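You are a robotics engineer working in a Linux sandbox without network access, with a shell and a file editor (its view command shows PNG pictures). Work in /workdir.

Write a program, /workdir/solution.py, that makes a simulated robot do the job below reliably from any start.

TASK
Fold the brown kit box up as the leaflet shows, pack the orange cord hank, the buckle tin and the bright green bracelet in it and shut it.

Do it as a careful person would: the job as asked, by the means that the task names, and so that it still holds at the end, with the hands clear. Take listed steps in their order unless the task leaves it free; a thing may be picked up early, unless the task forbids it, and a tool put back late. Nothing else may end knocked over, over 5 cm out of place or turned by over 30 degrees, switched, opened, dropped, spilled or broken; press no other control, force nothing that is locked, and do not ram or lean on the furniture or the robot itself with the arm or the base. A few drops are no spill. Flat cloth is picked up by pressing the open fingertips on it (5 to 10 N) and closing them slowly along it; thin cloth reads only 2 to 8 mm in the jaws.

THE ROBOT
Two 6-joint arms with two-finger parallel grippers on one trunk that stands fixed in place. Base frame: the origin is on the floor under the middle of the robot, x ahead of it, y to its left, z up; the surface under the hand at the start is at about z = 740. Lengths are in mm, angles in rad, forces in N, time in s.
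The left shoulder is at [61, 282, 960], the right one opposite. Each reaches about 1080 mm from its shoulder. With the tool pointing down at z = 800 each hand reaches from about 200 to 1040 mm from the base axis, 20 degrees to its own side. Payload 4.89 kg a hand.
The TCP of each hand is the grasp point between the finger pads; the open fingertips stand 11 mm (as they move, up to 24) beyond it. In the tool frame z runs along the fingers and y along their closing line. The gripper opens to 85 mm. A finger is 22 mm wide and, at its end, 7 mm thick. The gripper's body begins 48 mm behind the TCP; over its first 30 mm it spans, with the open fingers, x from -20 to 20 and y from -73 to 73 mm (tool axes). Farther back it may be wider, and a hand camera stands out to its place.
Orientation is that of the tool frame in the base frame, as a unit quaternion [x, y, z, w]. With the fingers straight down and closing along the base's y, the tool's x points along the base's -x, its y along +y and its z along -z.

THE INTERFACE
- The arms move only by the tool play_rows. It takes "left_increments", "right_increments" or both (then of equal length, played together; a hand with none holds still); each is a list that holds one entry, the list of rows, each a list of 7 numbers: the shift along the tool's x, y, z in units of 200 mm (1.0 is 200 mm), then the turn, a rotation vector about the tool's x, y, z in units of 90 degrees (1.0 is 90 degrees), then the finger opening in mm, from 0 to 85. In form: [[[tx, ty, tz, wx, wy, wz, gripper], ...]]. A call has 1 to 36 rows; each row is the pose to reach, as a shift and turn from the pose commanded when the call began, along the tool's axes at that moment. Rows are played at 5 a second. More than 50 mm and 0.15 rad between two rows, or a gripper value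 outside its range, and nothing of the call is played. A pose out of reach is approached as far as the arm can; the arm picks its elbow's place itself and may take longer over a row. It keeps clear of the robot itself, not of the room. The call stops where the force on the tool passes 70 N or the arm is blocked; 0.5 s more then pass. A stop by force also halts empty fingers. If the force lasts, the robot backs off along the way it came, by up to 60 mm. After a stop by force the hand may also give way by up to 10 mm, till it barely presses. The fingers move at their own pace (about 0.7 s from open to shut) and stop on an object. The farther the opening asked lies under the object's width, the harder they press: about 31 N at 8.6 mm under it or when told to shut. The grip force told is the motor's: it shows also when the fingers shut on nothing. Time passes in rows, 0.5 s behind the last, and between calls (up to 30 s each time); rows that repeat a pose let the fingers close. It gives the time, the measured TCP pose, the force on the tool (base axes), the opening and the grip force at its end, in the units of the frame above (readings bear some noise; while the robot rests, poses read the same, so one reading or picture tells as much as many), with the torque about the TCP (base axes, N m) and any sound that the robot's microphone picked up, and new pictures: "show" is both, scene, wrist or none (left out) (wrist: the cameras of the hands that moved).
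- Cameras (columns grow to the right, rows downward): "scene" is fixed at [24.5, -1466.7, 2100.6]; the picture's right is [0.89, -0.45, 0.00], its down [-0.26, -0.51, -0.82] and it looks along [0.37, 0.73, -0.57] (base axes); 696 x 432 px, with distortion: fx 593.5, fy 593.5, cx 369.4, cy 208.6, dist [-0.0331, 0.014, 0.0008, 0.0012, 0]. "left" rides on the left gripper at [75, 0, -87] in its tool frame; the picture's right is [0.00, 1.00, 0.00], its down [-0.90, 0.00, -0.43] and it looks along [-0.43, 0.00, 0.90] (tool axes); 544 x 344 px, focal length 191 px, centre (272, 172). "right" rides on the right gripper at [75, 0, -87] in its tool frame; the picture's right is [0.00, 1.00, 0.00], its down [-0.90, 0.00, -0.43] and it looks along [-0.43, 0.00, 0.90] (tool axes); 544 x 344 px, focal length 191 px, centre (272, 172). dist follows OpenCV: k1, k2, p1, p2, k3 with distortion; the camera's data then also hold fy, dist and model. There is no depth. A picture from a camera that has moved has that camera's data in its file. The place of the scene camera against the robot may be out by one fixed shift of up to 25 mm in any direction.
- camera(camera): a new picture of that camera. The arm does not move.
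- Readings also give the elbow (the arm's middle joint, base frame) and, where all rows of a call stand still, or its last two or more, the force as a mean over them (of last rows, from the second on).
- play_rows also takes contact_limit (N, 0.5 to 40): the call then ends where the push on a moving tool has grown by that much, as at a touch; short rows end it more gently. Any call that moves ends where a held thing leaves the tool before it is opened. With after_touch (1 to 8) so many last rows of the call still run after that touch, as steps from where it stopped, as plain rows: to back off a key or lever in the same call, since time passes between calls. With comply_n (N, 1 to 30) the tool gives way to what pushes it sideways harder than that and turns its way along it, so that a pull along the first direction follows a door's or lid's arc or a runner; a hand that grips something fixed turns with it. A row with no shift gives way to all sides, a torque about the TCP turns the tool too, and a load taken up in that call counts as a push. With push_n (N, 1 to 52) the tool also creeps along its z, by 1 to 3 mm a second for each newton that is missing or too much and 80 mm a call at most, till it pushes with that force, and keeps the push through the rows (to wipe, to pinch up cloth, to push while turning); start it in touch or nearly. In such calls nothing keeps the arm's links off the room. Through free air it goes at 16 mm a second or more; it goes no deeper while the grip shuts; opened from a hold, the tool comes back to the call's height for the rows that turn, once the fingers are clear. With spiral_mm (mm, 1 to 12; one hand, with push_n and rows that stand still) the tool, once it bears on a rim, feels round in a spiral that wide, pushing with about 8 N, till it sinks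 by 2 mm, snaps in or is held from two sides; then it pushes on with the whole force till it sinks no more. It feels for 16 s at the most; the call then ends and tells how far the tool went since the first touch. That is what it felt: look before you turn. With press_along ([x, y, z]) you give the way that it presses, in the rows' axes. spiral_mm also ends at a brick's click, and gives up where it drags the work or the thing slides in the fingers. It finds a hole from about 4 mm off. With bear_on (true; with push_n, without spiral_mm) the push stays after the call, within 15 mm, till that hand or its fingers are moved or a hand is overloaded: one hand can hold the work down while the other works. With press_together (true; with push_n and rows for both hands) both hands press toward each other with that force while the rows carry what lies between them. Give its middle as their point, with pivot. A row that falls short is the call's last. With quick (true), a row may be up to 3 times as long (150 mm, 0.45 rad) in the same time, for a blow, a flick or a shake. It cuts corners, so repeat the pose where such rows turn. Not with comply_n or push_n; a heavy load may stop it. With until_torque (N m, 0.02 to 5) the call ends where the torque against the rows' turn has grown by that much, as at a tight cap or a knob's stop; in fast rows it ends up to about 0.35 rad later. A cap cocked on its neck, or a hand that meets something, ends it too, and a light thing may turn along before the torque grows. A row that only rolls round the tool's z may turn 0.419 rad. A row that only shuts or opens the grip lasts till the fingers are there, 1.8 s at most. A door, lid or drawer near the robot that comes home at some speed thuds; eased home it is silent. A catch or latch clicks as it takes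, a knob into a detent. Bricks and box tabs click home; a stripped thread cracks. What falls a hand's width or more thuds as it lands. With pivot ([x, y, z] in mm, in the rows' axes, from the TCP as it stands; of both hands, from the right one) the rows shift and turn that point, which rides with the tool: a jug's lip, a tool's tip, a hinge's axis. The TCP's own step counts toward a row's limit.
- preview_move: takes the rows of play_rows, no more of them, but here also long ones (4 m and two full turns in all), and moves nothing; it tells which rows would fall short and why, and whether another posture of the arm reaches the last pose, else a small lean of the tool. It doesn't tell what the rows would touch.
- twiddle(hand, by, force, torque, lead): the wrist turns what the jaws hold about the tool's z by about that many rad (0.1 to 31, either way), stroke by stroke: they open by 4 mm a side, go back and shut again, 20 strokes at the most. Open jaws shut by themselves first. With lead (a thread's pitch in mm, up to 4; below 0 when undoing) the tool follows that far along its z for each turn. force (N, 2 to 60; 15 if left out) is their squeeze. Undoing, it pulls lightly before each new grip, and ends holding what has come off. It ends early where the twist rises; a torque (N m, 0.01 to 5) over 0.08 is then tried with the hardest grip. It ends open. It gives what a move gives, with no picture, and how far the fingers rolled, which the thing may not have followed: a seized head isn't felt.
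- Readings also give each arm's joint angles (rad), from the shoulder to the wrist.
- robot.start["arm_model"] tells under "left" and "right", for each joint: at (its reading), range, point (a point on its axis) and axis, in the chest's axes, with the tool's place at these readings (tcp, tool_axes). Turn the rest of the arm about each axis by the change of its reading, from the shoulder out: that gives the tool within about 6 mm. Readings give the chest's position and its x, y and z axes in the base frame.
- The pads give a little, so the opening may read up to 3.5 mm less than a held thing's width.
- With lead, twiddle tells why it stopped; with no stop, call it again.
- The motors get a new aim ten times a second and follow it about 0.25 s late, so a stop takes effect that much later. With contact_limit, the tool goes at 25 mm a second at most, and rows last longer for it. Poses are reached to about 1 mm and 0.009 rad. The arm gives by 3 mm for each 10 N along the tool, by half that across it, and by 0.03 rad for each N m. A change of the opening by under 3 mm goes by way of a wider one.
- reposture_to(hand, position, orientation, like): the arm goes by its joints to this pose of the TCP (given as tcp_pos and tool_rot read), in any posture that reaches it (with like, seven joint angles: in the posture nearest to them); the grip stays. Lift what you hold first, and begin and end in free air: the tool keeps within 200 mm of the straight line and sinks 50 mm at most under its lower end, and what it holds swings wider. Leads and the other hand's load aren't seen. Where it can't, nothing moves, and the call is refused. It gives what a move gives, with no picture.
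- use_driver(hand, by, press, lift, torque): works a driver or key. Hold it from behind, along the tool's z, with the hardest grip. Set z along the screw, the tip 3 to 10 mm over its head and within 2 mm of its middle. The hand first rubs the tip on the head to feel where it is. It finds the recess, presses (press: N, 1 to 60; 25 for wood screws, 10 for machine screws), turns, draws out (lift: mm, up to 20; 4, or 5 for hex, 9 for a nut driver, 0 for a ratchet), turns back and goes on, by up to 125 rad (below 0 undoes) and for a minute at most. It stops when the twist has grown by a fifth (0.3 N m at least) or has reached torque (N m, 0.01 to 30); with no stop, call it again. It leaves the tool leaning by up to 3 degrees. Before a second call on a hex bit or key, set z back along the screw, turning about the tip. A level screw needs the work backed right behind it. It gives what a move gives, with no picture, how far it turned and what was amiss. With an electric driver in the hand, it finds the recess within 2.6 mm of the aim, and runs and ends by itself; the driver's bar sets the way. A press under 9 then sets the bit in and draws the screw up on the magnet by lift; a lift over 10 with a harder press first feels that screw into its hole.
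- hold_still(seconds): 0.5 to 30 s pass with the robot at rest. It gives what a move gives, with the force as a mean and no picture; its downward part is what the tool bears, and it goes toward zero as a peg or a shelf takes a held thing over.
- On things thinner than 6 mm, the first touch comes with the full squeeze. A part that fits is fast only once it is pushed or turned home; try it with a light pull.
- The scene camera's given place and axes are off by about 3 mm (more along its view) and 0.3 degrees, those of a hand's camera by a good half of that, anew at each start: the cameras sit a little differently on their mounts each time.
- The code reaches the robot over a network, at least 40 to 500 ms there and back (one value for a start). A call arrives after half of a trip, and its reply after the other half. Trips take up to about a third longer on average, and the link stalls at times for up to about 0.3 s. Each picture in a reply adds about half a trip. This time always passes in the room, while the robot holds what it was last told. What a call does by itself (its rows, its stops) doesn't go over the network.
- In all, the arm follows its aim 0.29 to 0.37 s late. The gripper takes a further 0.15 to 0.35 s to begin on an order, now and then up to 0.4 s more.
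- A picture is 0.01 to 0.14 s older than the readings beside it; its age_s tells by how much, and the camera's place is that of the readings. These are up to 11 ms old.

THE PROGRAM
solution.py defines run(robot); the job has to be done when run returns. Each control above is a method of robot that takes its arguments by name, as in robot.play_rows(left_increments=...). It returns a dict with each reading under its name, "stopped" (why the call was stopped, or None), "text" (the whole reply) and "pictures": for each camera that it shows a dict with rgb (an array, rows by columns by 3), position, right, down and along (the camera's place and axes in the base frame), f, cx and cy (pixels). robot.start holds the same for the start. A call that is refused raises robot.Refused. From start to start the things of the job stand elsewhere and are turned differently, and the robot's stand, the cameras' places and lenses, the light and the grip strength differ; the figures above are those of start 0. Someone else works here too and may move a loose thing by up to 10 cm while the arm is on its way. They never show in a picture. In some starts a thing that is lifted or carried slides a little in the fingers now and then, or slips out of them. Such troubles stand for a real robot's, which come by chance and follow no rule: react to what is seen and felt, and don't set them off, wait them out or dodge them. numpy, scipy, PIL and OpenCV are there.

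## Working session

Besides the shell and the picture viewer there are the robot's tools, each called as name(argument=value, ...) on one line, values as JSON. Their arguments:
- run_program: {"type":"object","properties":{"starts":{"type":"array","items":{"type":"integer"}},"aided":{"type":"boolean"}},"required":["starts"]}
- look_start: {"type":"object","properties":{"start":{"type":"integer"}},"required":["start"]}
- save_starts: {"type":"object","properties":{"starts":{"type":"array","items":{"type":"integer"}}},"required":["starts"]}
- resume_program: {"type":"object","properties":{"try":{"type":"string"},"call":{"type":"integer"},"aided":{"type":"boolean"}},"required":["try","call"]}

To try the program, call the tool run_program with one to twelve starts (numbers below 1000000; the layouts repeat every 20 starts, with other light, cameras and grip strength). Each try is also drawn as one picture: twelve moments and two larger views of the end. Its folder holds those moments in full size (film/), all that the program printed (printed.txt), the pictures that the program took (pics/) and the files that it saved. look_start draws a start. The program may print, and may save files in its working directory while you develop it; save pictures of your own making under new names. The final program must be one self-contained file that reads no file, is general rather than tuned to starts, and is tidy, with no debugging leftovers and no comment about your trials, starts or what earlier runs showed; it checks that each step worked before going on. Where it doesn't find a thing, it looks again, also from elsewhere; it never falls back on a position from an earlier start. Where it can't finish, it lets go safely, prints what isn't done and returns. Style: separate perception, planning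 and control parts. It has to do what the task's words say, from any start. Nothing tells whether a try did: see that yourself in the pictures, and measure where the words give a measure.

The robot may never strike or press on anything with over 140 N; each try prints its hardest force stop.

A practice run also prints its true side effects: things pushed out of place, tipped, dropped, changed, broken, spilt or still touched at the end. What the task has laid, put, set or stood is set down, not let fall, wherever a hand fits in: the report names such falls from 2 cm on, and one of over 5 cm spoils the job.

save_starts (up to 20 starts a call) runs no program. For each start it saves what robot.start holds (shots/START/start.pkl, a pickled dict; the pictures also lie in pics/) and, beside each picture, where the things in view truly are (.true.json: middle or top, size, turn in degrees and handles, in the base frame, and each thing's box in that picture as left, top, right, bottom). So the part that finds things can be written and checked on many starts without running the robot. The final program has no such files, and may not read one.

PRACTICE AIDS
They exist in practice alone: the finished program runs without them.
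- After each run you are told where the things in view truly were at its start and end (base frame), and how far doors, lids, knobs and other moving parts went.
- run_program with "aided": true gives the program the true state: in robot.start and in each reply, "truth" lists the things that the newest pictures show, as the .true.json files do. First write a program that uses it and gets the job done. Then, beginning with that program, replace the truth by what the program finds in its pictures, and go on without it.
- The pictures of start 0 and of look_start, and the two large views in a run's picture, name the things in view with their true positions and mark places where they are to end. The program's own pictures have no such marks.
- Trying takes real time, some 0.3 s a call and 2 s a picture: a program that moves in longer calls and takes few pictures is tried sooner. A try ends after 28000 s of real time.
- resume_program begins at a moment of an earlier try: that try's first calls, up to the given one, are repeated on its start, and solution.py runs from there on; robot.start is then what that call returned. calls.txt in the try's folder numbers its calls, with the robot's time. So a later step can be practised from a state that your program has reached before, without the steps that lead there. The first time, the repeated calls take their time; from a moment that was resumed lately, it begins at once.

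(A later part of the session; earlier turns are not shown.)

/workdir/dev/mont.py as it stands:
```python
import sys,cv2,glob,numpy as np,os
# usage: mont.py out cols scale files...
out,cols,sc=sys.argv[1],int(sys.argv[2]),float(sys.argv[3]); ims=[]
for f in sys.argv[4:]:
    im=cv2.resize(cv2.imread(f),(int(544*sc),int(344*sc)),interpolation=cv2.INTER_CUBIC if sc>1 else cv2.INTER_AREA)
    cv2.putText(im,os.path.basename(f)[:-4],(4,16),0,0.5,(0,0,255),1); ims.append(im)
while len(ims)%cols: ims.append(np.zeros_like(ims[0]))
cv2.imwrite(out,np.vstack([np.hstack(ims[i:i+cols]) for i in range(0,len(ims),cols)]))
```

```bash
cd /workdir; sed -n 236,280p dev/common.py; cat runs/035_start4/printed.txt | cut -c1-230 | head -90
```

```text
    c = Crease(box, (0, -76.5), 270, 98.5)
    bite = bite_edge(arms, F, c, 10)
    path=[c.finger(c.point(c.length - bite, a, CARD / 2) - UP * 0.7) for a in np.linspace(0, 55, 9)[1:]]
    path+=[c.finger(box.point(0,v,z)) for v,z in ((-110,80),(-78,78))]
    arms.move(F,*path,step=12,rest=12); DBG.rep(arms,'lifted',box); DBG.quiet or arms.look(L); DBG.ang()
    arms.move(F,c.finger(box.point(0,-185,80)),step=25)

def close_lid(arms, box):
    F,L=box.front,box.back
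    def see(tag):
        DBG.rep(arms,tag,box); arms.look(F); DBG.ang()
    R=box.tool(90,-35)
    p=Pose.at_tip(box.point(0,-75,50)+HALF_X*R[:,0],R)
    arms.travel({F:p.moved(UP*15)},TABLE+110)
    arms.move(F,p.moved(UP*3),pressing(p,20),step=4,rest=2); arms.bear({F:UP*20}); see('hold')
    c=Crease(box,(0,76.5),90,191.6)
    bite=bite_edge(arms,L,c,7)
    arms.move(L,*[c.finger(c.point(c.length-bite,a,CARD/2)-UP*0.7) for a in np.linspace(0,65,12)[1:]],step=15,show='wrist'); see('lift65')
    arms.move(L,c.finger(box.point(0,110,172)),c.finger(box.point(0,70,170)),step=15,rest=5,show='wrist'); see('upright')
    def arc(al,r=122): return c.finger(box.point(0,76.5-r*cosd(al)+1.5*sind(al),48.7+r*sind(al)+1.5*cosd(al)))
    for al in (60,40,30,20,12,6,0):
        st=arms.move(L,arc(al),step=10,contact_limit=10,rest=2); see('lid %d'%al)
        if st: break
    arms.move(L,arms.aim[L].moved(-UP*3),step=2,rest=20); see('press')
    arms.move(L,arms.aim[L].moved(UP*10),arms.aim[L].moved(UP*100),step=10,rest=2); see('off')
    arms.move(F,arms.aim[F].moved(UP*40+box.way(0,-30)),arms.aim[F].moved(UP*120+box.way(0,-120)),step=15,rest=10); see('free')

def roll_in(arms, box):
    F,L=box.front,box.back
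    def see(tag):
        DBG.rep(arms,tag,box); DBG.quiet or arms.look(L); DBG.ang()
    up=np.array([-45,62.5]); lo=np.array([-82,27.])
    arms.travel({F:pinch2(box,(-190,30),22,44)},TABLE+80)
    path=[pinch2(box,(-140,40),30,44)]+[pinch(box,lo+d,up+d) for d in ([-50,-10],[-20,-4],[0,0])]
    arms.move(F,*path,step=10,insist=True)
    path=[pinch(box,[v,z],inner_point(phi,r)) for phi,r,z,v in ((90,32,24,-80),(120,33,18,-79),(140,36,12,-79))]
    path.append(pinch(box,[-78,11],[-48,11]))
    arms.move(F,*path,step=4,turn=0.06,rest=2,insist=True); see('low'); print('width',arms.width(F))
    for s,z in ((24,11.5),(18,13),(12,15),(0,18),(0,22),(0,26)):
        arms.move(F,pinch(box,[-78,z],[-78+max(s,10),z]).gripping(s),step=1.0,rest=1,insist=True); see('s%d'%s)
        if arms.width(F)<11: break
    arms.move(F,arms.aim[F].gripping(16),rest=2,insist=True); see('loose')
    arms.move(F,arms.aim[F].gripping(30),rest=3,insist=True); see('open')
    arms.move(F,arms.aim[F].moved(UP*80),insist=True); see('off')

   bite 5.4 [-11.6  -1.    2. ] [-143.8   29.7   -3.1]
   bite 6.8 [-13.7   0.3   2.8] [-143.2   29.9   -3.2]
   caught [-12.4   2.6  -0.9]
   bite 5.4 [15.   1.9  0.2] [144.2  31.2   0.1]
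   caught [13.4  0.5 -1.1]
   >> 56  [] stopped in row 3 (right hand): the held thing left the tool; the c
      settled by [0.2 0.1 0.1] [0.3 0.7 0.8]
   bite 5.0 [ -1.6 -14.9   4.3] [  -1.1 -186.1    0.1]
   caught [ -0.3 -14.    0.6]
#67 lifted t220.0 | l tip[ 1.2 31.6  8.4] e[ 5.1  1.4 20.4] F[ 2.7  0.8 45.8] w0.0 | r tip[ -1.2 -88.6  78.7] e[-1.2  0.4  0.7] F[ 0.3 -2.   1.7] w0.1
#68  fw=51 iw=12 lbe=93 lfe=94 ls=88 rbe=93 rfe=94 rs=91 wt=65 [679.0, 0.0, 741.0] y0.0 t0
#70 rest fw=24 lbe=93 lfe=94 ls=88 rbe=93 rfe=94 rs=91 wt=34 [679.0, 0.0, 741.0] y0.0 t0
   >> 73  [] stopped in row 12 (right hand): the held thing left the tool; the 
      settled by [ 0.3 -0.2 -0.1] [ 0.3 -0.3  0.3]
   >> 75  [] stopped in row 6 (right hand): the held thing left the tool; the c
      settled by [0.  0.  0.1] [0. 0. 0.]
width 30.3
#85 locked fw=90 iw=100 lbe=93 lfe=90 ls=90 rbe=93 rfe=90 rs=91 wt=78 [679.0, -1.0, 741.0] y0.0 t0
   >> 87  ['heard: click, click'] 
   bite 5.4 [-11.2  -0.8   1.8] [-131.7  205.3   -3.7]
   bite 6.9 [-14.1   1.2   2.2] [-131.   205.3   -3.8]
   caught [-11.9   2.4  -1.8]
   bite 5.4 [16.2 -0.1  2.8] [132.5 205.5   0.1]
   caught [15.8  1.1 -1.1]
   bite 5.4 [ 0.7 10.7  5.2] [  0.3 316.4   0.1]
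   bite 7.1 [-0.8 15.5  5.3] [  0.3 316.3   0.1]
   caught [ 1.3 16.1 -0.2]
RAISE
#130 raised t403.1 | l tip[  0.6  67.3 199.4] e[ 0.8 -0.  -1.5] F[4.4 0.7 1. ] w3.6 | r tip[  0.6 -63.5  55.2] e[ 0.5  0.3 12.2] F[-4.8  0.4 28.6] w0.0
#131  fw=90 iw=85 lfe=90 llw=94 ls=90 lid=14 lf=42 rfe=90 rlw=96 rs=91 wt=94 [679.0, -3.0, 741.0] y1.0 t0
#133 let go t408.8 | l tip[  0.2 183.8 199.8] e[ 0.3  0.2 -2. ] F[-0.8 -0.6  0. ] w40.1 | r tip[  0.9 -63.6  55.2] e[ 0.8  0.2 12.2] F[-3.   0.2 28.1] w0.0
#134  fw=90 iw=85 lfe=90 llw=94 ls=90 lid=3 lf=60 rfe=90 rlw=96 rs=91 wt=94 [680.0, -3.0, 742.0] y1.0 t0
#136 pushed t419.1 | l tip[ -0.   94.3 165.3] e[ 0.1 -0.2 -1.2] F[0.3 0.7 0.1] w0.2 | r tip[  1.3 -64.4  55.3] e[ 1.2 -0.6 12.3] F[-2.7  0.1 27.9] w0.0
#137  fw=90 iw=85 lfe=90 llw=94 ls=90 lid=10 lf=60 rfe=90 rlw=96 rs=91 wt=94 [680.0, -3.0, 743.0] y1.0 t1
#138 bent t425.3 | l tip[ -0.2   5.5 125.6] e[-0.1  0.1 -1.2] F[-0.2  0.9  0.5] w0.2 | r tip[  1.6 -64.3  55.3] e[ 1.4 -0.5 12.3] F[-2.1 -0.6 27.8] w0.0
#139  fw=90 iw=85 lfe=90 llw=94 ls=90 lid=45 lf=60 rfe=90 rlw=96 rs=91 wt=94 [680.0, -3.0, 742.0] y1.0 t1
#140 free t429.6 | l tip[  0.6 246.5 225.3] e[ 0.7  1.  -1.8] F[ 0.3  0.  -0.7] w0.2 | r tip[  1.6 -64.   55.3] e[ 1.4 -0.2 12.3] F[-1.8 -0.3 27.5] w0.0
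#141  bw=46 fw=90 iw=85 lbe=93 lfe=90 ls=90 lf=60 rbe=93 rfe=90 rs=91 wt=94 [681.0, -3.0, 742.0] y1.0 t0
#145 behind t440.7 | l tip[ -0.3 216.1  46.7] e[-0.3  0.2 -1.6] F[ 0.5 -0.2  0.7] w62.0 | r tip[ -2.  -64.8  55.3] e[-0.  -0.  12.3] F[-4.7 -1.2 30. ] w0.0
#146  fw=90 iw=85 lfe=90 llw=94 ls=90 lid=22 lf=60 rfe=90 rlw=96 rs=91 wt=94 [680.0, -4.0, 742.0] y1.0 t0
#147 mid t445.5 | l tip[-0.1 98.2 58.3] e[-0.   0.3 -1.2] F[0.3 0.4 0.2] w69.9 | r tip[ -1.8 -65.   55.3] e[ 0.2 -0.2 12.3] F[-4.  -0.6 29.1] w0.0
#148  bw=74 fw=90 iw=85 lbe=93 lfe=90 llw=94 lid=26 rbe=93 rfe=90 rlw=96 wt=94 [680.0, -4.0, 742.0] y1.0 t0
#149 upright t449.1 | l tip[-0.2 51.9 50.7] e[-0.2  0.6 -0.8] F[0.8 2.2 0.8] w68.4 | r tip[ -1.7 -65.3  55.2] e[ 0.3 -0.5 12.2] F[-3.5 -1.3 28.9] w0.0
#150  bw=91 fw=90 iw=85 lbe=93 lfe=90 llw=94 lid=50 lf=60 rbe=93 rfe=90 wt=94 [680.0, -4.0, 743.0] y1.0 t1
#152 stop t454.0 | l tip[ 0.2 52.  50.2] e[ 0.2  0.7 -1.3] F[0.4 2.1 2. ] w68.1 | r tip[ -0.9 -87.4  25.3] e[-1.  -0.4 -0.4] F[-1.  -2.6  0.2] w0.0
#153  bw=91 fw=90 iw=85 lbe=93 lfe=90 llw=94 lid=50 lf=60 rbe=93 rfe=90 wt=94 [680.0, -4.0, 741.0] y1.0 t0
#154 66 t457.3 | l tip[ 0.9 40.9 47.8] e[ 0.9  0.3 -1.3] F[-0.2  2.6  0.8] w74.3 | r tip[ -0.8 -87.4  25.4] e[-0.9 -0.4 -0.3] F[-0.2 -1.8  0.2] w0.0
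#155  bw=91 fw=90 iw=85 lbe=93 lfe=90 llw=94 lid=67 lf=60 rbe=93 rfe=90 wt=94 [681.0, -4.0, 742.0] y0.0 t0
#156 tuck t463.6 | l tip[ 1.  41.7 52.1] e[1.  1.3 2.8] F[-1.   4.3 10.2] w75.8 | r tip[ -0.6 -71.2  53.9] e[-0.6 -0.5 -1.2] F[ 0.5 -3.8 -4. ] w0.0
#157  bw=85 fw=89 iw=85 lbe=93 lfe=90 llw=94 lid=68 lf=93 rbe=93 rfe=90 wt=94 [681.0, -7.0, 741.0] y0.0 t0
   >> 158  [] stopped in row 5 (left hand): the held thing left the tool; the co
      settled by [-0.2 -0.1  2.4] [-0.3  0.  -1.1]
#160 lid 73 t468.2 | l tip[ 0.4 40.9 45.8] e[ 0.3  0.5 -0.4] F[1.8 1.8 5. ] w73.1 | r tip[  0.5 -71.2  55.6] e[ 0.5 -0.5  0.5] F[-0.4 -2.1  0.2] w0.0
#161  bw=89 fw=89 iw=85 lbe=91 lfe=90 llw=94 lid=74 lf=108 rbe=93 rfe=90 wt=94 [681.0, -4.0, 741.0] y1.0 t0
   >> 162  [] stopped in row 5 (left hand): the held thing left the tool; the co
      settled by [0.1 0.  0.1] [ 0.   0.1 -0.1]
#164 lid 78 t474.2 | l tip[-0.1 39.8 42.8] e[-0.  -0.5 -0.5] F[-0.3  1.6 -0.9] w84.9 | r tip[ -0.2 -70.3  55.5] e[-0.2  0.2  0.4] F[-0.1 -1.2  0.2] w0.0
#165  bw=86 fw=89 iw=85 lbe=89 lfe=90 llw=94 lid=82 lf=94 rbe=89 rfe=90 wt=94 [681.0, 1.0, 742.0] y1.0 t0
#166 lid 82 t476.4 | l tip[ 0.4 40.3 43.9] e[0.3 0.1 2.8] F[-0.7  3.8  5.4] w71.8 | r tip[  0.1 -71.4  53.8] e[ 0.  -0.8 -1.3] F[ 0.9 -4.3 -0. ] w0.0
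#167  bw=86 fw=89 iw=85 lbe=89 lfe=90 llw=94 lid=82 lf=113 rbe=89 rfe=90 wt=94 [681.0, -7.0, 741.0] y0.0 t0
#168 out t479.2 | l tip[ 0.3 39.9 42.6] e[ 0.2 -0.5  1.5] F[-0.1  1.   3.2] w71.0 | r tip[   0.4 -104.8   58.1] e[ 0.3  0.5 -0.1] F[-0.7  0.5 -0.6] w0.0
#169  bw=87 fw=89 iw=85 lbe=89 lfe=90 llw=94 lid=83 lf=92 rbe=89 rfe=90 wt=94 [681.0, -8.0, 741.0] y1.0 t0
   >> 171  [] stopped in row 9 (left hand): the held thing left the tool; the co
      settled by [0.1 0.1 0. ] [0.1 0.  0.1]
#173 press t488.8 | l tip[-0.2 40.2 41.6] e[-0.2 -0.2  0.5] F[ 0.6 -0.2 -1.2] w70.2 | r tip[  0.1 -38.   71.3] e[0. 0. 0.] F[ 0.1 -0.  -0.3] w0.0
#174  bw=87 fw=89 iw=85 lbe=89 lfe=90 llw=94 lid=86 lf=91 rbe=89 rfe=90 wt=94 [681.0, -8.0, 741.0] y1.0 t0
#175 back off t491.9 | l tip[ -0.5 100.4 120.7] e[-0.5  0.  -0.4] F[ 0.8 -0.3 -0.2] w70.2 | r tip[  0.1 -38.   71.3] e[0. 0. 0.] F[-0.8 -0.4  0. ] w0.0
#176  fw=89 iw=85 lfe=90 llw=94 ls=90 lid=86 lf=91 rfe=90 rlw=96 rs=91 wt=94 [681.0, -8.0, 741.0] y1.0 t0
#177 free t499.0 | l tip[ -0.4 100.3 120.5] e[-0.4 -0.1 -0.6] F[-0.1 -0.1 -0. ] w70.2 | r tip[  -0.3 -129.2  134.9] e[-0.4  0.6  0.1] F[-0.   0.1  0.2] w0.0
#178  bw=87 fw=89 iw=85 lbe=89 lfe=90 llw=94 lid=86 lf=91 rbe=89 rfe=90 wt=94 [681.0, -8.0, 741.0] y1.0 t0
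#178 free L t499.0 | l tip[ -0.4 100.3 120.5] e[-0.4 -0.1 -0.6] F[-0.1 -0.1 -0. ] w70.2 | r tip[  -0.3 -129.2  134.9] e[-0.4  0.6  0.1] F[-0.   0.1  0.2] w0.0
#179  bw=87 fw=89 iw=85 lbe=89 lfe=90 llw=94 lid=86 lf=91 rbe=89 rfe=90 wt=94 [681.0, -8.0, 741.0] y1.0 t0
#179 later t499.0 | l tip[ -0.4 100.3 120.5] e[-0.4 -0.1 -0.6] F[-0.1 -0.1 -0. ] w70.2 | r tip[  -0.3 -129.2  134.9] e[-0.4  0.6  0.1] F[-0.   0.1  0.2] w0.0
#180  bw=87 fw=89 iw=85 lbe=89 lfe=90 llw=94 lid=86 lf=91 rbe=89 rfe=90 wt=94 [681.0, -8.0, 741.0] y1.0 t0
#180 later t499.0 | l tip[ -0.4 100.3 120.5] e[-0.4 -0.1 -0.6] F[-0.1 -0.1 -0. ] w70.2 | r tip[  -0.3 -129.2  134.9] e[-0.4  0.6  0.1] F[-0.   0.1  0.2] w0.0
#181  bw=87 fw=89 llw=94 ls=90 lid=86 lf=91 rs=91 wt=94
```

View /workdir/runs/035_start4/film.png

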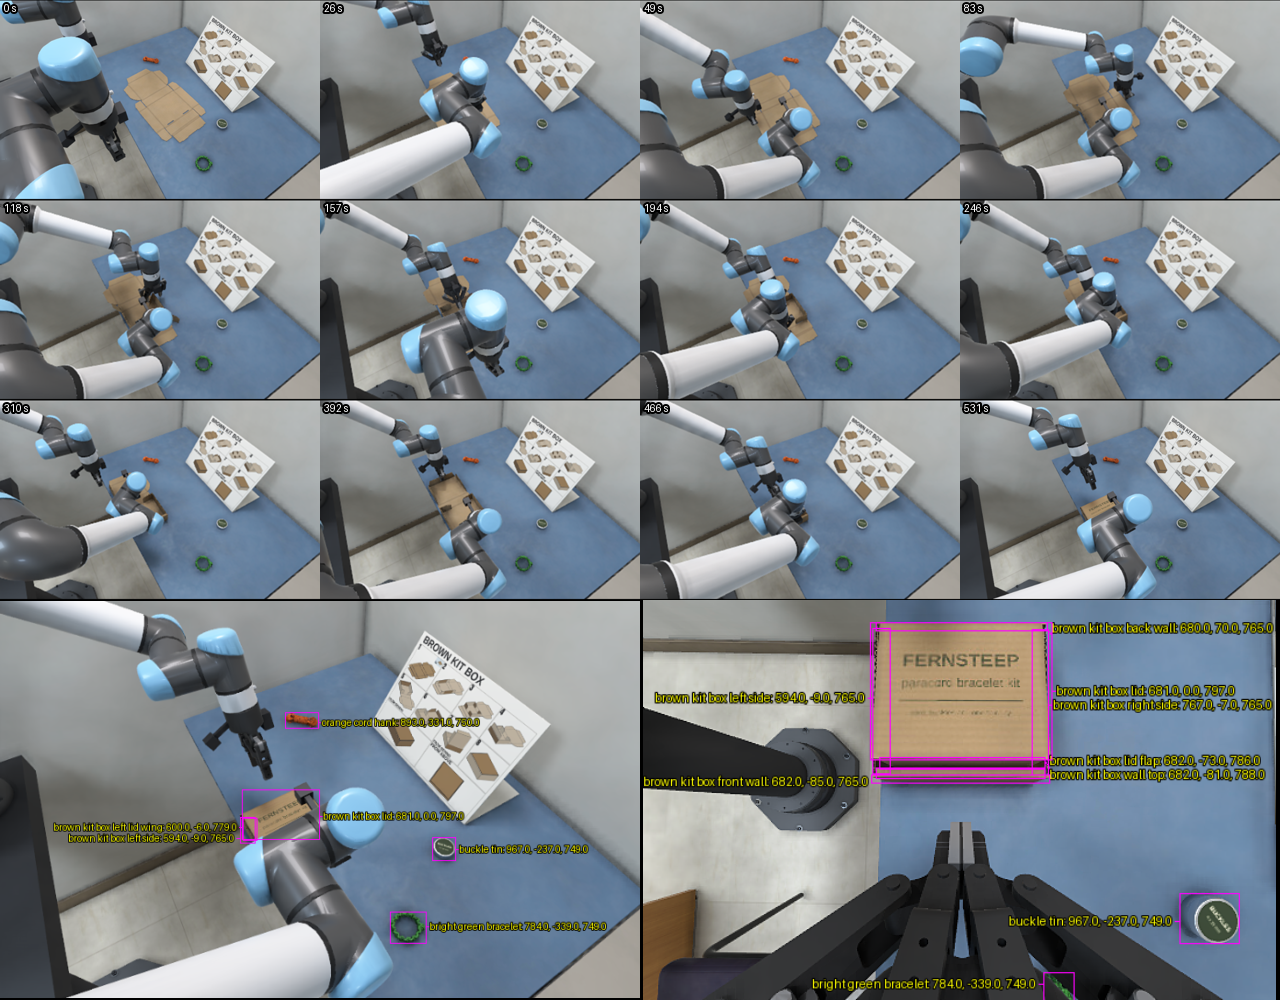

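```bash
cd /workdir; ls runs/035_start4/pics | tr '\n' ' '; python3 - <<'E'
import pickle
for s in range(20):
    d=pickle.load(open(f'shots/{s}/start.pkl','rb'))
    print(s,[(c,sorted(set(p)-{'rgb','position','right','down','along','f','cx','cy'}),round(p['f'],1),p['cx'],p['cy'],p['rgb'].shape[:2]) for c,p in d['pictures'].items() if c!='scene'], d['left_tcp_pos'],d['right_tcp_pos'])
E
python3 dev/mont.py tmp/m.png 3 0.85 $(ls runs/035_start4/pics/*.png | grep -v scene | sed -n '3,14p')
```

```text
000_left.json 000_left.png 000_right.json 000_right.png 000_scene.json 000_scene.png 008_right.json 008_right.png 015_right.json 015_right.png 049_right.json 049_right.png 071_left.json 071_left.png 093_left.json 093_left.png 095_left.json 095_left.png 112_left.json 112_left.png 159_right.json 159_right.png 166_right.json 166_right.png 169_right.json 169_right.png 173_right.json 173_right.png 175_right.json 175_right.png 177_right.json 177_right.png 180_right.json 180_right.png 183_right.json 183_right.png 185_right.json 185_right.png 187_right.json 187_right.png 190_right.json 190_right.png 192_right.json 192_right.png 194_right.json 194_right.png 199_right.json 199_right.png 203_right.json 203_right.png 205_right.json 205_right.png 207_right.json 207_right.png 212_right.json 212_right.png 215_right.json 215_right.png 217_right.json 217_right.png 218_left.json 218_left.png 221_right.json 221_right.png 222_scene.json 222_scene.png 0 [('right', ['age_s'], 191.1, 272.0, 172.0, (344, 544)), ('left', ['age_s'], 191.1, 272.0, 172.0, (344, 544))] [713.6, 290.0, 1001.3] [589.6, -212.9, 1008.6]
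1 [('right', ['age_s'], 191.1, 272.0, 172.0, (344, 544)), ('left', ['age_s'], 191.1, 272.0, 172.0, (344, 544))] [601.1, 265.5, 1051.4] [639.8, -253.0, 987.7]
2 [('right', ['age_s'], 191.1, 272.0, 172.0, (344, 544)), ('left', ['age_s'], 191.1, 272.0, 172.0, (344, 544))] [693.7, 260.8, 981.9] [672.1, -358.9, 1020.3]
3 [('right', ['age_s'], 191.1, 272.0, 172.0, (344, 544)), ('left', ['age_s'], 191.1, 272.0, 172.0, (344, 544))] [654.6, 208.7, 1073.4] [684.8, -335.5, 1048.6]
4 [('right', ['age_s'], 191.1, 272.0, 172.0, (344, 544)), ('left', ['age_s'], 191.1, 272.0, 172.0, (344, 544))] [543.8, 136.7, 1033.5] [508.2, -236.5, 1079.7]
5 [('right', ['age_s'], 191.1, 272.0, 172.0, (344, 544)), ('left', ['age_s'], 191.1, 272.0, 172.0, (344, 544))] [540.6, 329.7, 991.5] [529.2, -185.2, 1063.4]
6 [('right', ['age_s'], 191.1, 272.0, 172.0, (344, 544)), ('left', ['age_s'], 191.1, 272.0, 172.0, (344, 544))] [536.8, 161.5, 1061.5] [534.6, -268.1, 1007.6]
7 [('right', ['age_s'], 191.1, 272.0, 172.0, (344, 544)), ('left', ['age_s'], 191.1, 272.0, 172.0, (344, 544))] [682.2, 412.2, 986.0] [537.0, -160.0, 1069.7]
8 [('right', ['age_s'], 191.1, 272.0, 172.0, (344, 544)), ('left', ['age_s'], 191.1, 272.0, 172.0, (344, 544))] [565.6, 292.2, 1068.8] [533.7, -260.1, 1009.3]
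9 [('right', ['age_s'], 191.1, 272.0, 172.0, (344, 544)), ('left', ['age_s'], 191.1, 272.0, 172.0, (344, 544))] [585.7, 167.1, 1052.4] [675.8, -242.6, 1015.4]
10 [('right', ['age_s'], 191.1, 272.0, 172.0, (344, 544)), ('left', ['age_s'], 191.1, 272.0, 172.0, (344, 544))] [635.0, 236.9, 1070.5] [709.9, -316.3, 1029.7]
11 [('right', ['age_s'], 191.1, 272.0, 172.0, (344, 544)), ('left', ['age_s'], 191.1, 272.0, 172.0, (344, 544))] [518.2, 213.4, 1070.5] [605.7, -151.1, 1055.6]
12 [('right', ['age_s'], 191.1, 272.0, 172.0, (344, 544)), ('left', ['age_s'], 191.1, 272.0, 172.0, (344, 544))] [543.2, 138.9, 1003.2] [616.4, -407.9, 1063.4]
13 [('right', ['age_s'], 191.1, 272.0, 172.0, (344, 544)), ('left', ['age_s'], 191.1, 272.0, 172.0, (344, 544))] [667.5, 281.2, 1021.5] [699.2, -256.3, 1019.8]
14 [('right', ['age_s'], 191.1, 272.0, 172.0, (344, 544)), ('left', ['age_s'], 191.1, 272.0, 172.0, (344, 544))] [544.4, 134.2, 1021.1] [657.5, -403.0, 1015.2]
15 [('right', ['age_s'], 191.1, 272.0, 172.0, (344, 544)), ('left', ['age_s'], 191.1, 272.0, 172.0, (344, 544))] [636.7, 215.1, 981.7] [522.5, -202.0, 1072.2]
16 [('right', ['age_s'], 191.1, 272.0, 172.0, (344, 544)), ('left', ['age_s'], 191.1, 272.0, 172.0, (344, 544))] [577.9, 165.3, 1023.4] [517.8, -214.6, 1045.1]
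17 [('right', ['age_s'], 191.1, 272.0, 172.0, (344, 544)), ('left', ['age_s'], 191.1, 272.0, 172.0, (344, 544))] [589.6, 246.2, 1071.5] [662.1, -330.4, 1008.5]
18 [('right', ['age_s'], 191.1, 272.0, 172.0, (344, 544)), ('left', ['age_s'], 191.1, 272.0, 172.0, (344, 544))] [527.3, 283.1, 1020.8] [625.4, -238.5, 995.3]
19 [('right', ['age_s'], 191.1, 272.0, 172.0, (344, 544)), ('left', ['age_s'], 191.1, 272.0, 172.0, (344, 544))] [594.2, 290.5, 974.5] [538.7, -155.3, 1043.5]
```

View /workdir/tmp/m.png

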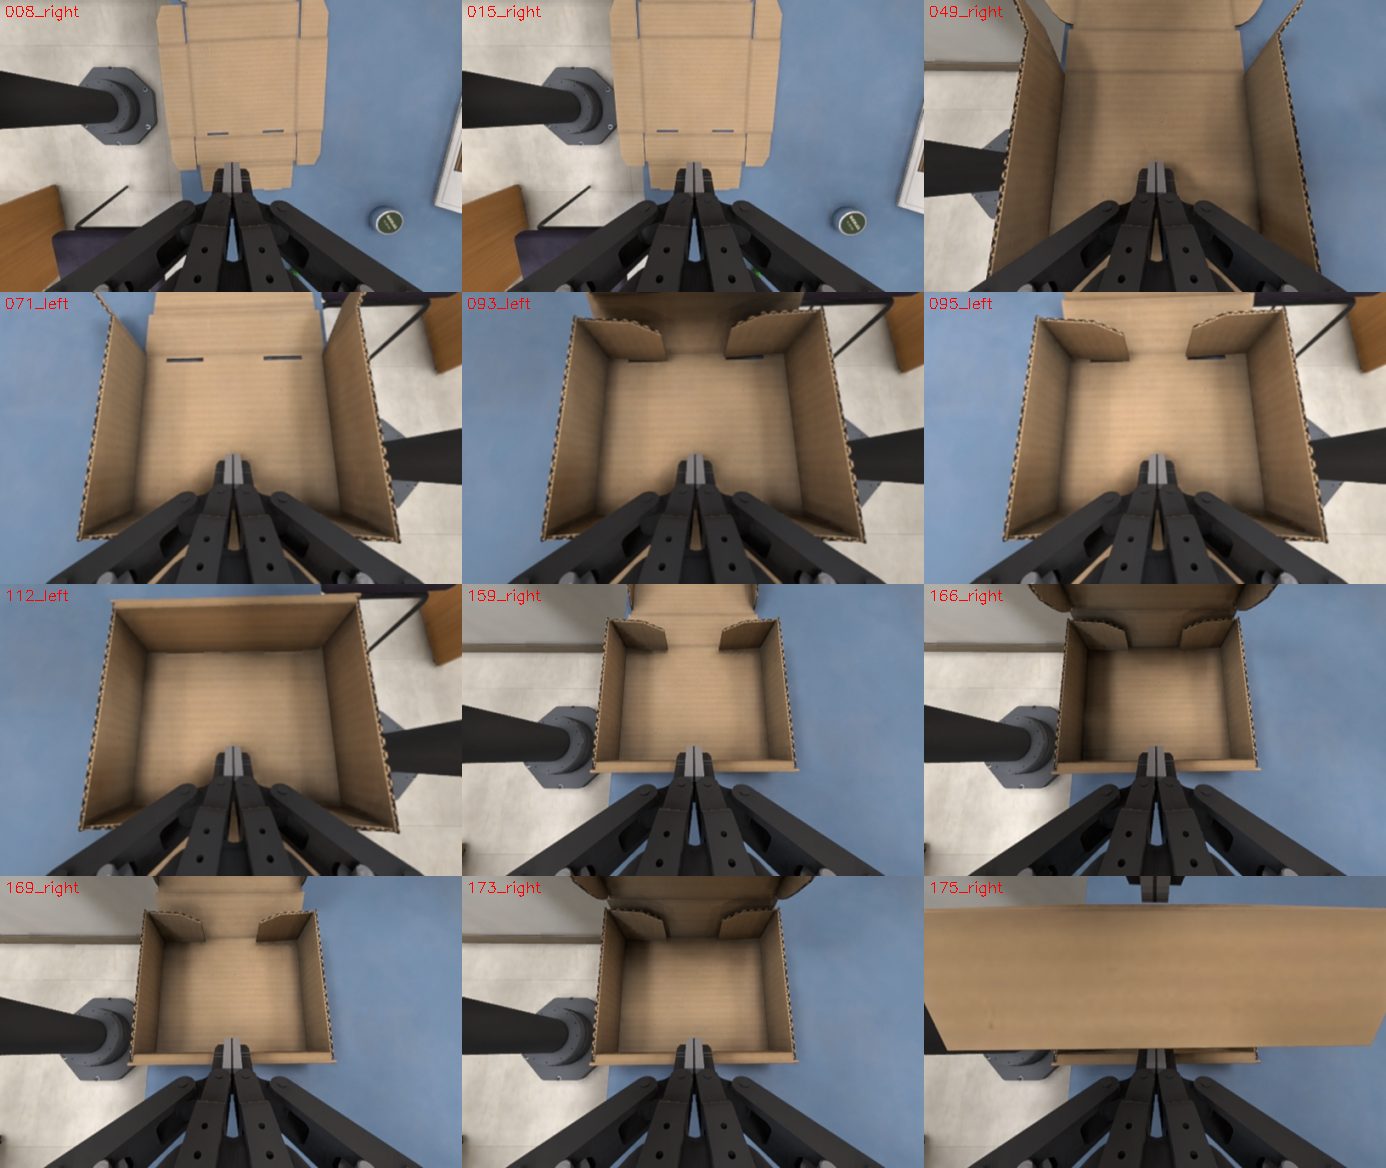

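```bash
cd /workdir; cat > dev/stats.py <<'E'
import json,pickle,numpy as np,cv2
np.set_printoptions(precision=2,suppress=True,linewidth=200)
def feats(rgb):
    L=np.log(cv2.GaussianBlur(rgb.astype('f4'),(0,0),0.7)+12)
    return np.dstack([L[...,0]-L[...,2],L[...,1]-(L[...,0]+L[...,2])/2,L.mean(2)])
def proj(p,P):
    P=np.array(P,float)-p['position']; z=P@p['along']; return np.array([p['cx']+p['f']*(P@p['right'])/z,p['cy']+p['f']*(P@p['down'])/z]).T-.5
names=set()
for s in range(20):
    d=pickle.load(open(f'shots/{s}/start.pkl','rb')); T={}
    for c in ('scene','left','right'):
        for t in json.load(open(f'shots/{s}/pics/000_{c}.true.json'))['things']: T[t['name']]=t
    names|=set(T)
    for cam in ('left','right'):
        p=d['pictures'][cam]; F=feats(p['rgb'])
        m=(F[...,2]>np.log(80)); a=F[m][:,0]; t=np.median(F[m][a<np.percentile(a,25)],0)
        def at(P):
            q=np.round(proj(p,P)).astype(int); q=q[(q[:,0]>0)&(q[:,0]<544)&(q[:,1]>0)&(q[:,1]<(195 if 1 else 344))]
            return np.median(F[q[:,1],q[:,0]],0)-t if len(q)>3 else np.zeros(3)
        r=np.random.RandomState(0).uniform(-1,1,(40,3))*[1,1,0]
        an=np.linspace(0,6.28,30); ring=np.c_[np.cos(an),np.sin(an),0*an]
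        print(s,cam[0],'tab',np.r_[t[:2],np.exp(t[2])],'card',at(T['brown kit box']['centre']+r*60),'hank',at(T['orange cord hank']['centre']+r*9+[0,0,8]),'tin',at(T['buckle tin']['centre']+r*13+[0,0,9]),'br',at(T['bright green bracelet']['centre']+ring*29+[0,0,5]),'grip',np.median(F[320:,:100].reshape(-1,3),0)-t)
print([n for n in names if 'kit box ' not in n])
print(T['orange cord hank'],T['buckle tin'],T['bright green bracelet'])
E
python3 dev/stats.py; python3 dev/mont.py tmp/m.png 3 0.9 shots/{0,7,17}/pics/000_{left,right}.png
```

```text
0 l tab [ -0.36   0.01 125.88] card [0.75 0.03 0.23] hank [0. 0. 0.] tin [ 0.45  0.15 -0.42] br [0. 0. 0.] grip [ 0.32 -0.01 -0.86]
0 r tab [ -0.32   0.01 124.2 ] card [0. 0. 0.] hank [0. 0. 0.] tin [0. 0. 0.] br [0. 0. 0.] grip [ 0.34 -0.01 -0.9 ]
1 l tab [ -0.37   0.02 133.54] card [0.73 0.03 0.2 ] hank [0. 0. 0.] tin [ 0.5   0.2  -0.46] br [0. 0. 0.] grip [ 0.32 -0.01 -0.83]
1 r tab [ -0.43   0.   147.91] card [0.73 0.03 0.24] hank [0. 0. 0.] tin [0.44 0.01 0.46] br [0. 0. 0.] grip [ 0.33 -0.01 -0.87]
2 l tab [ -0.26  -0.01 161.74] card [0.74 0.03 0.21] hank [0. 0. 0.] tin [0. 0. 0.] br [0. 0. 0.] grip [ 0.33 -0.01 -0.84]
2 r tab [ -0.4    0.   121.11] card [0.75 0.04 0.19] hank [0. 0. 0.] tin [0.49 0.04 0.21] br [0. 0. 0.] grip [ 0.34 -0.01 -0.83]
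3 l tab [ -0.37   0.01 142.76] card [0.73 0.03 0.21] hank [0. 0. 0.] tin [ 0.48  0.17 -0.53] br [0. 0. 0.] grip [ 0.31 -0.01 -0.87]
3 r tab [ -0.36   0.01 137.61] card [0.73 0.03 0.22] hank [0. 0. 0.] tin [ 0.5   0.15 -0.45] br [0. 0. 0.] grip [ 0.31 -0.01 -0.91]
4 l tab [ -0.33   0.   147.99] card [0. 0. 0.] hank [0. 0. 0.] tin [0. 0. 0.] br [0. 0. 0.] grip [ 0.34 -0.   -1.02]
4 r tab [ -0.33  -0.   137.91] card [0. 0. 0.] hank [0. 0. 0.] tin [0. 0. 0.] br [0. 0. 0.] grip [ 0.32 -0.   -0.99]
5 l tab [ -0.4    0.   136.83] card [0. 0. 0.] hank [0. 0. 0.] tin [0. 0. 0.] br [0. 0. 0.] grip [ 0.34 -0.01 -0.8 ]
5 r tab [ -0.41   0.03 137.36] card [0.73 0.03 0.2 ] hank [0. 0. 0.] tin [0. 0. 0.] br [0. 0. 0.] grip [ 0.36 -0.01 -0.85]
6 l tab [ -0.47   0.01 138.5 ] card [0. 0. 0.] hank [0. 0. 0.] tin [0. 0. 0.] br [0. 0. 0.] grip [ 0.36 -0.   -0.79]
6 r tab [ -0.49   0.02 167.98] card [0. 0. 0.] hank [0. 0. 0.] tin [0. 0. 0.] br [0. 0. 0.] grip [ 0.36 -0.   -0.93]
7 l tab [ -0.39  -0.01 139.78] card [0.72 0.03 0.22] hank [0. 0. 0.] tin [0. 0. 0.] br [0. 0. 0.] grip [ 0.32 -0.   -0.91]
7 r tab [ -0.37   0.   134.67] card [0. 0. 0.] hank [0. 0. 0.] tin [0. 0. 0.] br [0. 0. 0.] grip [ 0.34 -0.   -0.88]
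8 l tab [ -0.43   0.01 139.49] card [0.73 0.03 0.18] hank [0. 0. 0.] tin [0. 0. 0.] br [0. 0. 0.] grip [ 0.33 -0.   -0.83]
8 r tab [ -0.51   0.02 146.07] card [0. 0. 0.] hank [0. 0. 0.] tin [0. 0. 0.] br [0. 0. 0.] grip [ 0.34 -0.   -0.9 ]
9 l tab [ -0.37   0.01 141.96] card [0.72 0.03 0.22] hank [0. 0. 0.] tin [ 0.47  0.17 -0.41] br [0. 0. 0.] grip [ 0.32 -0.01 -0.85]
9 r tab [ -0.44   0.01 149.63] card [0.73 0.03 0.2 ] hank [0. 0. 0.] tin [ 0.48  0.09 -0.13] br [0. 0. 0.] grip [ 0.32 -0.01 -0.88]
10 l tab [ -0.38   0.01 122.47] card [0.73 0.03 0.22] hank [ 1.43 -0.1  -0.14] tin [0. 0. 0.] br [ 0.31  0.45 -0.47] grip [ 0.31 -0.01 -0.84]
10 r tab [ -0.39   0.01 125.5 ] card [0.72 0.03 0.22] hank [0. 0. 0.] tin [ 0.48  0.12 -0.26] br [ 0.14  0.31 -0.28] grip [ 0.33 -0.01 -0.89]
11 l tab [ -0.38   0.02 130.28] card [0. 0. 0.] hank [0. 0. 0.] tin [0. 0. 0.] br [0. 0. 0.] grip [ 0.31 -0.   -0.89]
11 r tab [ -0.39   0.02 135.4 ] card [0.73 0.03 0.22] hank [0. 0. 0.] tin [ 0.49  0.18 -0.5 ] br [0. 0. 0.] grip [ 0.33  0.   -0.97]
12 l tab [ -0.39   0.02 157.  ] card [0. 0. 0.] hank [0. 0. 0.] tin [0. 0. 0.] br [0. 0. 0.] grip [ 0.35 -0.01 -0.81]
12 r tab [ -0.35   0.01 117.38] card [0.73 0.03 0.24] hank [0. 0. 0.] tin [ 0.49  0.12 -0.21] br [0. 0. 0.] grip [ 0.35 -0.01 -0.92]
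13 l tab [ -0.44  -0.01 124.32] card [0.74 0.03 0.2 ] hank [0. 0. 0.] tin [0. 0. 0.] br [ 0.31  0.5  -0.53] grip [ 0.32 -0.01 -0.82]
13 r tab [ -0.57   0.04 120.18] card [0.75 0.04 0.21] hank [0. 0. 0.] tin [0. 0. 0.] br [ 0.25  0.43 -0.36] grip [ 0.32 -0.   -0.84]
14 l tab [ -0.42   0.02 163.  ] card [0. 0. 0.] hank [ 1.52 -0.02 -0.12] tin [0. 0. 0.] br [0. 0. 0.] grip [ 0.32 -0.01 -0.85]
14 r tab [ -0.39   0.   132.39] card [0.73 0.04 0.22] hank [0. 0. 0.] tin [ 0.49  0.13 -0.29] br [0. 0. 0.] grip [ 0.34 -0.01 -0.84]
15 l tab [ -0.38   0.03 166.78] card [0.72 0.03 0.19] hank [0. 0. 0.] tin [ 0.48  0.17 -0.35] br [0. 0. 0.] grip [ 0.32 -0.01 -0.98]
15 r tab [ -0.41   0.02 148.03] card [0. 0. 0.] hank [0. 0. 0.] tin [ 0.47  0.12 -0.28] br [0. 0. 0.] grip [ 0.32 -0.01 -0.92]
16 l tab [ -0.48   0.01 143.05] card [0. 0. 0.] hank [0. 0. 0.] tin [ 0.49  0.16 -0.35] br [0. 0. 0.] grip [ 0.36 -0.   -0.92]
16 r tab [ -0.44   0.01 157.34] card [0. 0. 0.] hank [0. 0. 0.] tin [ 0.47  0.17 -0.54] br [0. 0. 0.] grip [ 0.33 -0.   -0.86]
17 l tab [ -0.4   -0.02 145.87] card [0.72 0.03 0.2 ] hank [0. 0. 0.] tin [0. 0. 0.] br [0. 0. 0.] grip [ 0.31 -0.   -0.83]
17 r tab [ -0.42   0.01 107.49] card [0.73 0.03 0.21] hank [0. 0. 0.] tin [0. 0. 0.] br [0. 0. 0.] grip [ 0.34 -0.   -1.11]
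18 l tab [ -0.36   0.02 130.87] card [0. 0. 0.] hank [0. 0. 0.] tin [0. 0. 0.] br [0. 0. 0.] grip [ 0.32 -0.01 -0.9 ]
18 r tab [ -0.4    0.01 125.12] card [0. 0. 0.] hank [0. 0. 0.] tin [ 0.5   0.18 -0.49] br [0. 0. 0.] grip [ 0.33 -0.01 -0.89]
19 l tab [ -0.42   0.02 143.59] card [0. 0. 0.] hank [0. 0. 0.] tin [0. 0. 0.] br [0. 0. 0.] grip [ 0.33 -0.01 -0.79]
19 r tab [ -0.35   0.01 137.17] card [0. 0. 0.] hank [0. 0. 0.] tin [0. 0. 0.] br [0. 0. 0.] grip [ 0.35 -0.01 -0.94]
['bright green bracelet', 'buckle tin', 'orange cord hank', 'brown kit box']
{'name': 'orange cord hank', 'centre': [799.0, 419.0, 750.0], 'size': [104.0, 29.0, 20.0], 'yaw': 171.0, 'tilt': 0, 'foot_top_z': [740.0, 760.0], 'box': [478, 208, 515, 239]} {'name': 'buckle tin', 'centre': [847.0, -226.0, 749.0], 'size': [50.0, 50.0, 19.0], 'yaw': -56.0, 'tilt': 0, 'foot_top_z': [740.0, 759.0], 'box': [236, 230, 255, 248]} {'name': 'bright green bracelet', 'centre': [955.0, -138.0, 749.0], 'size': [70.0, 64.0, 18.0], 'yaw': 143.0, 'tilt': 0, 'foot_top_z': [740.0, 758.0], 'box': [267, 257, 288, 276]}
```

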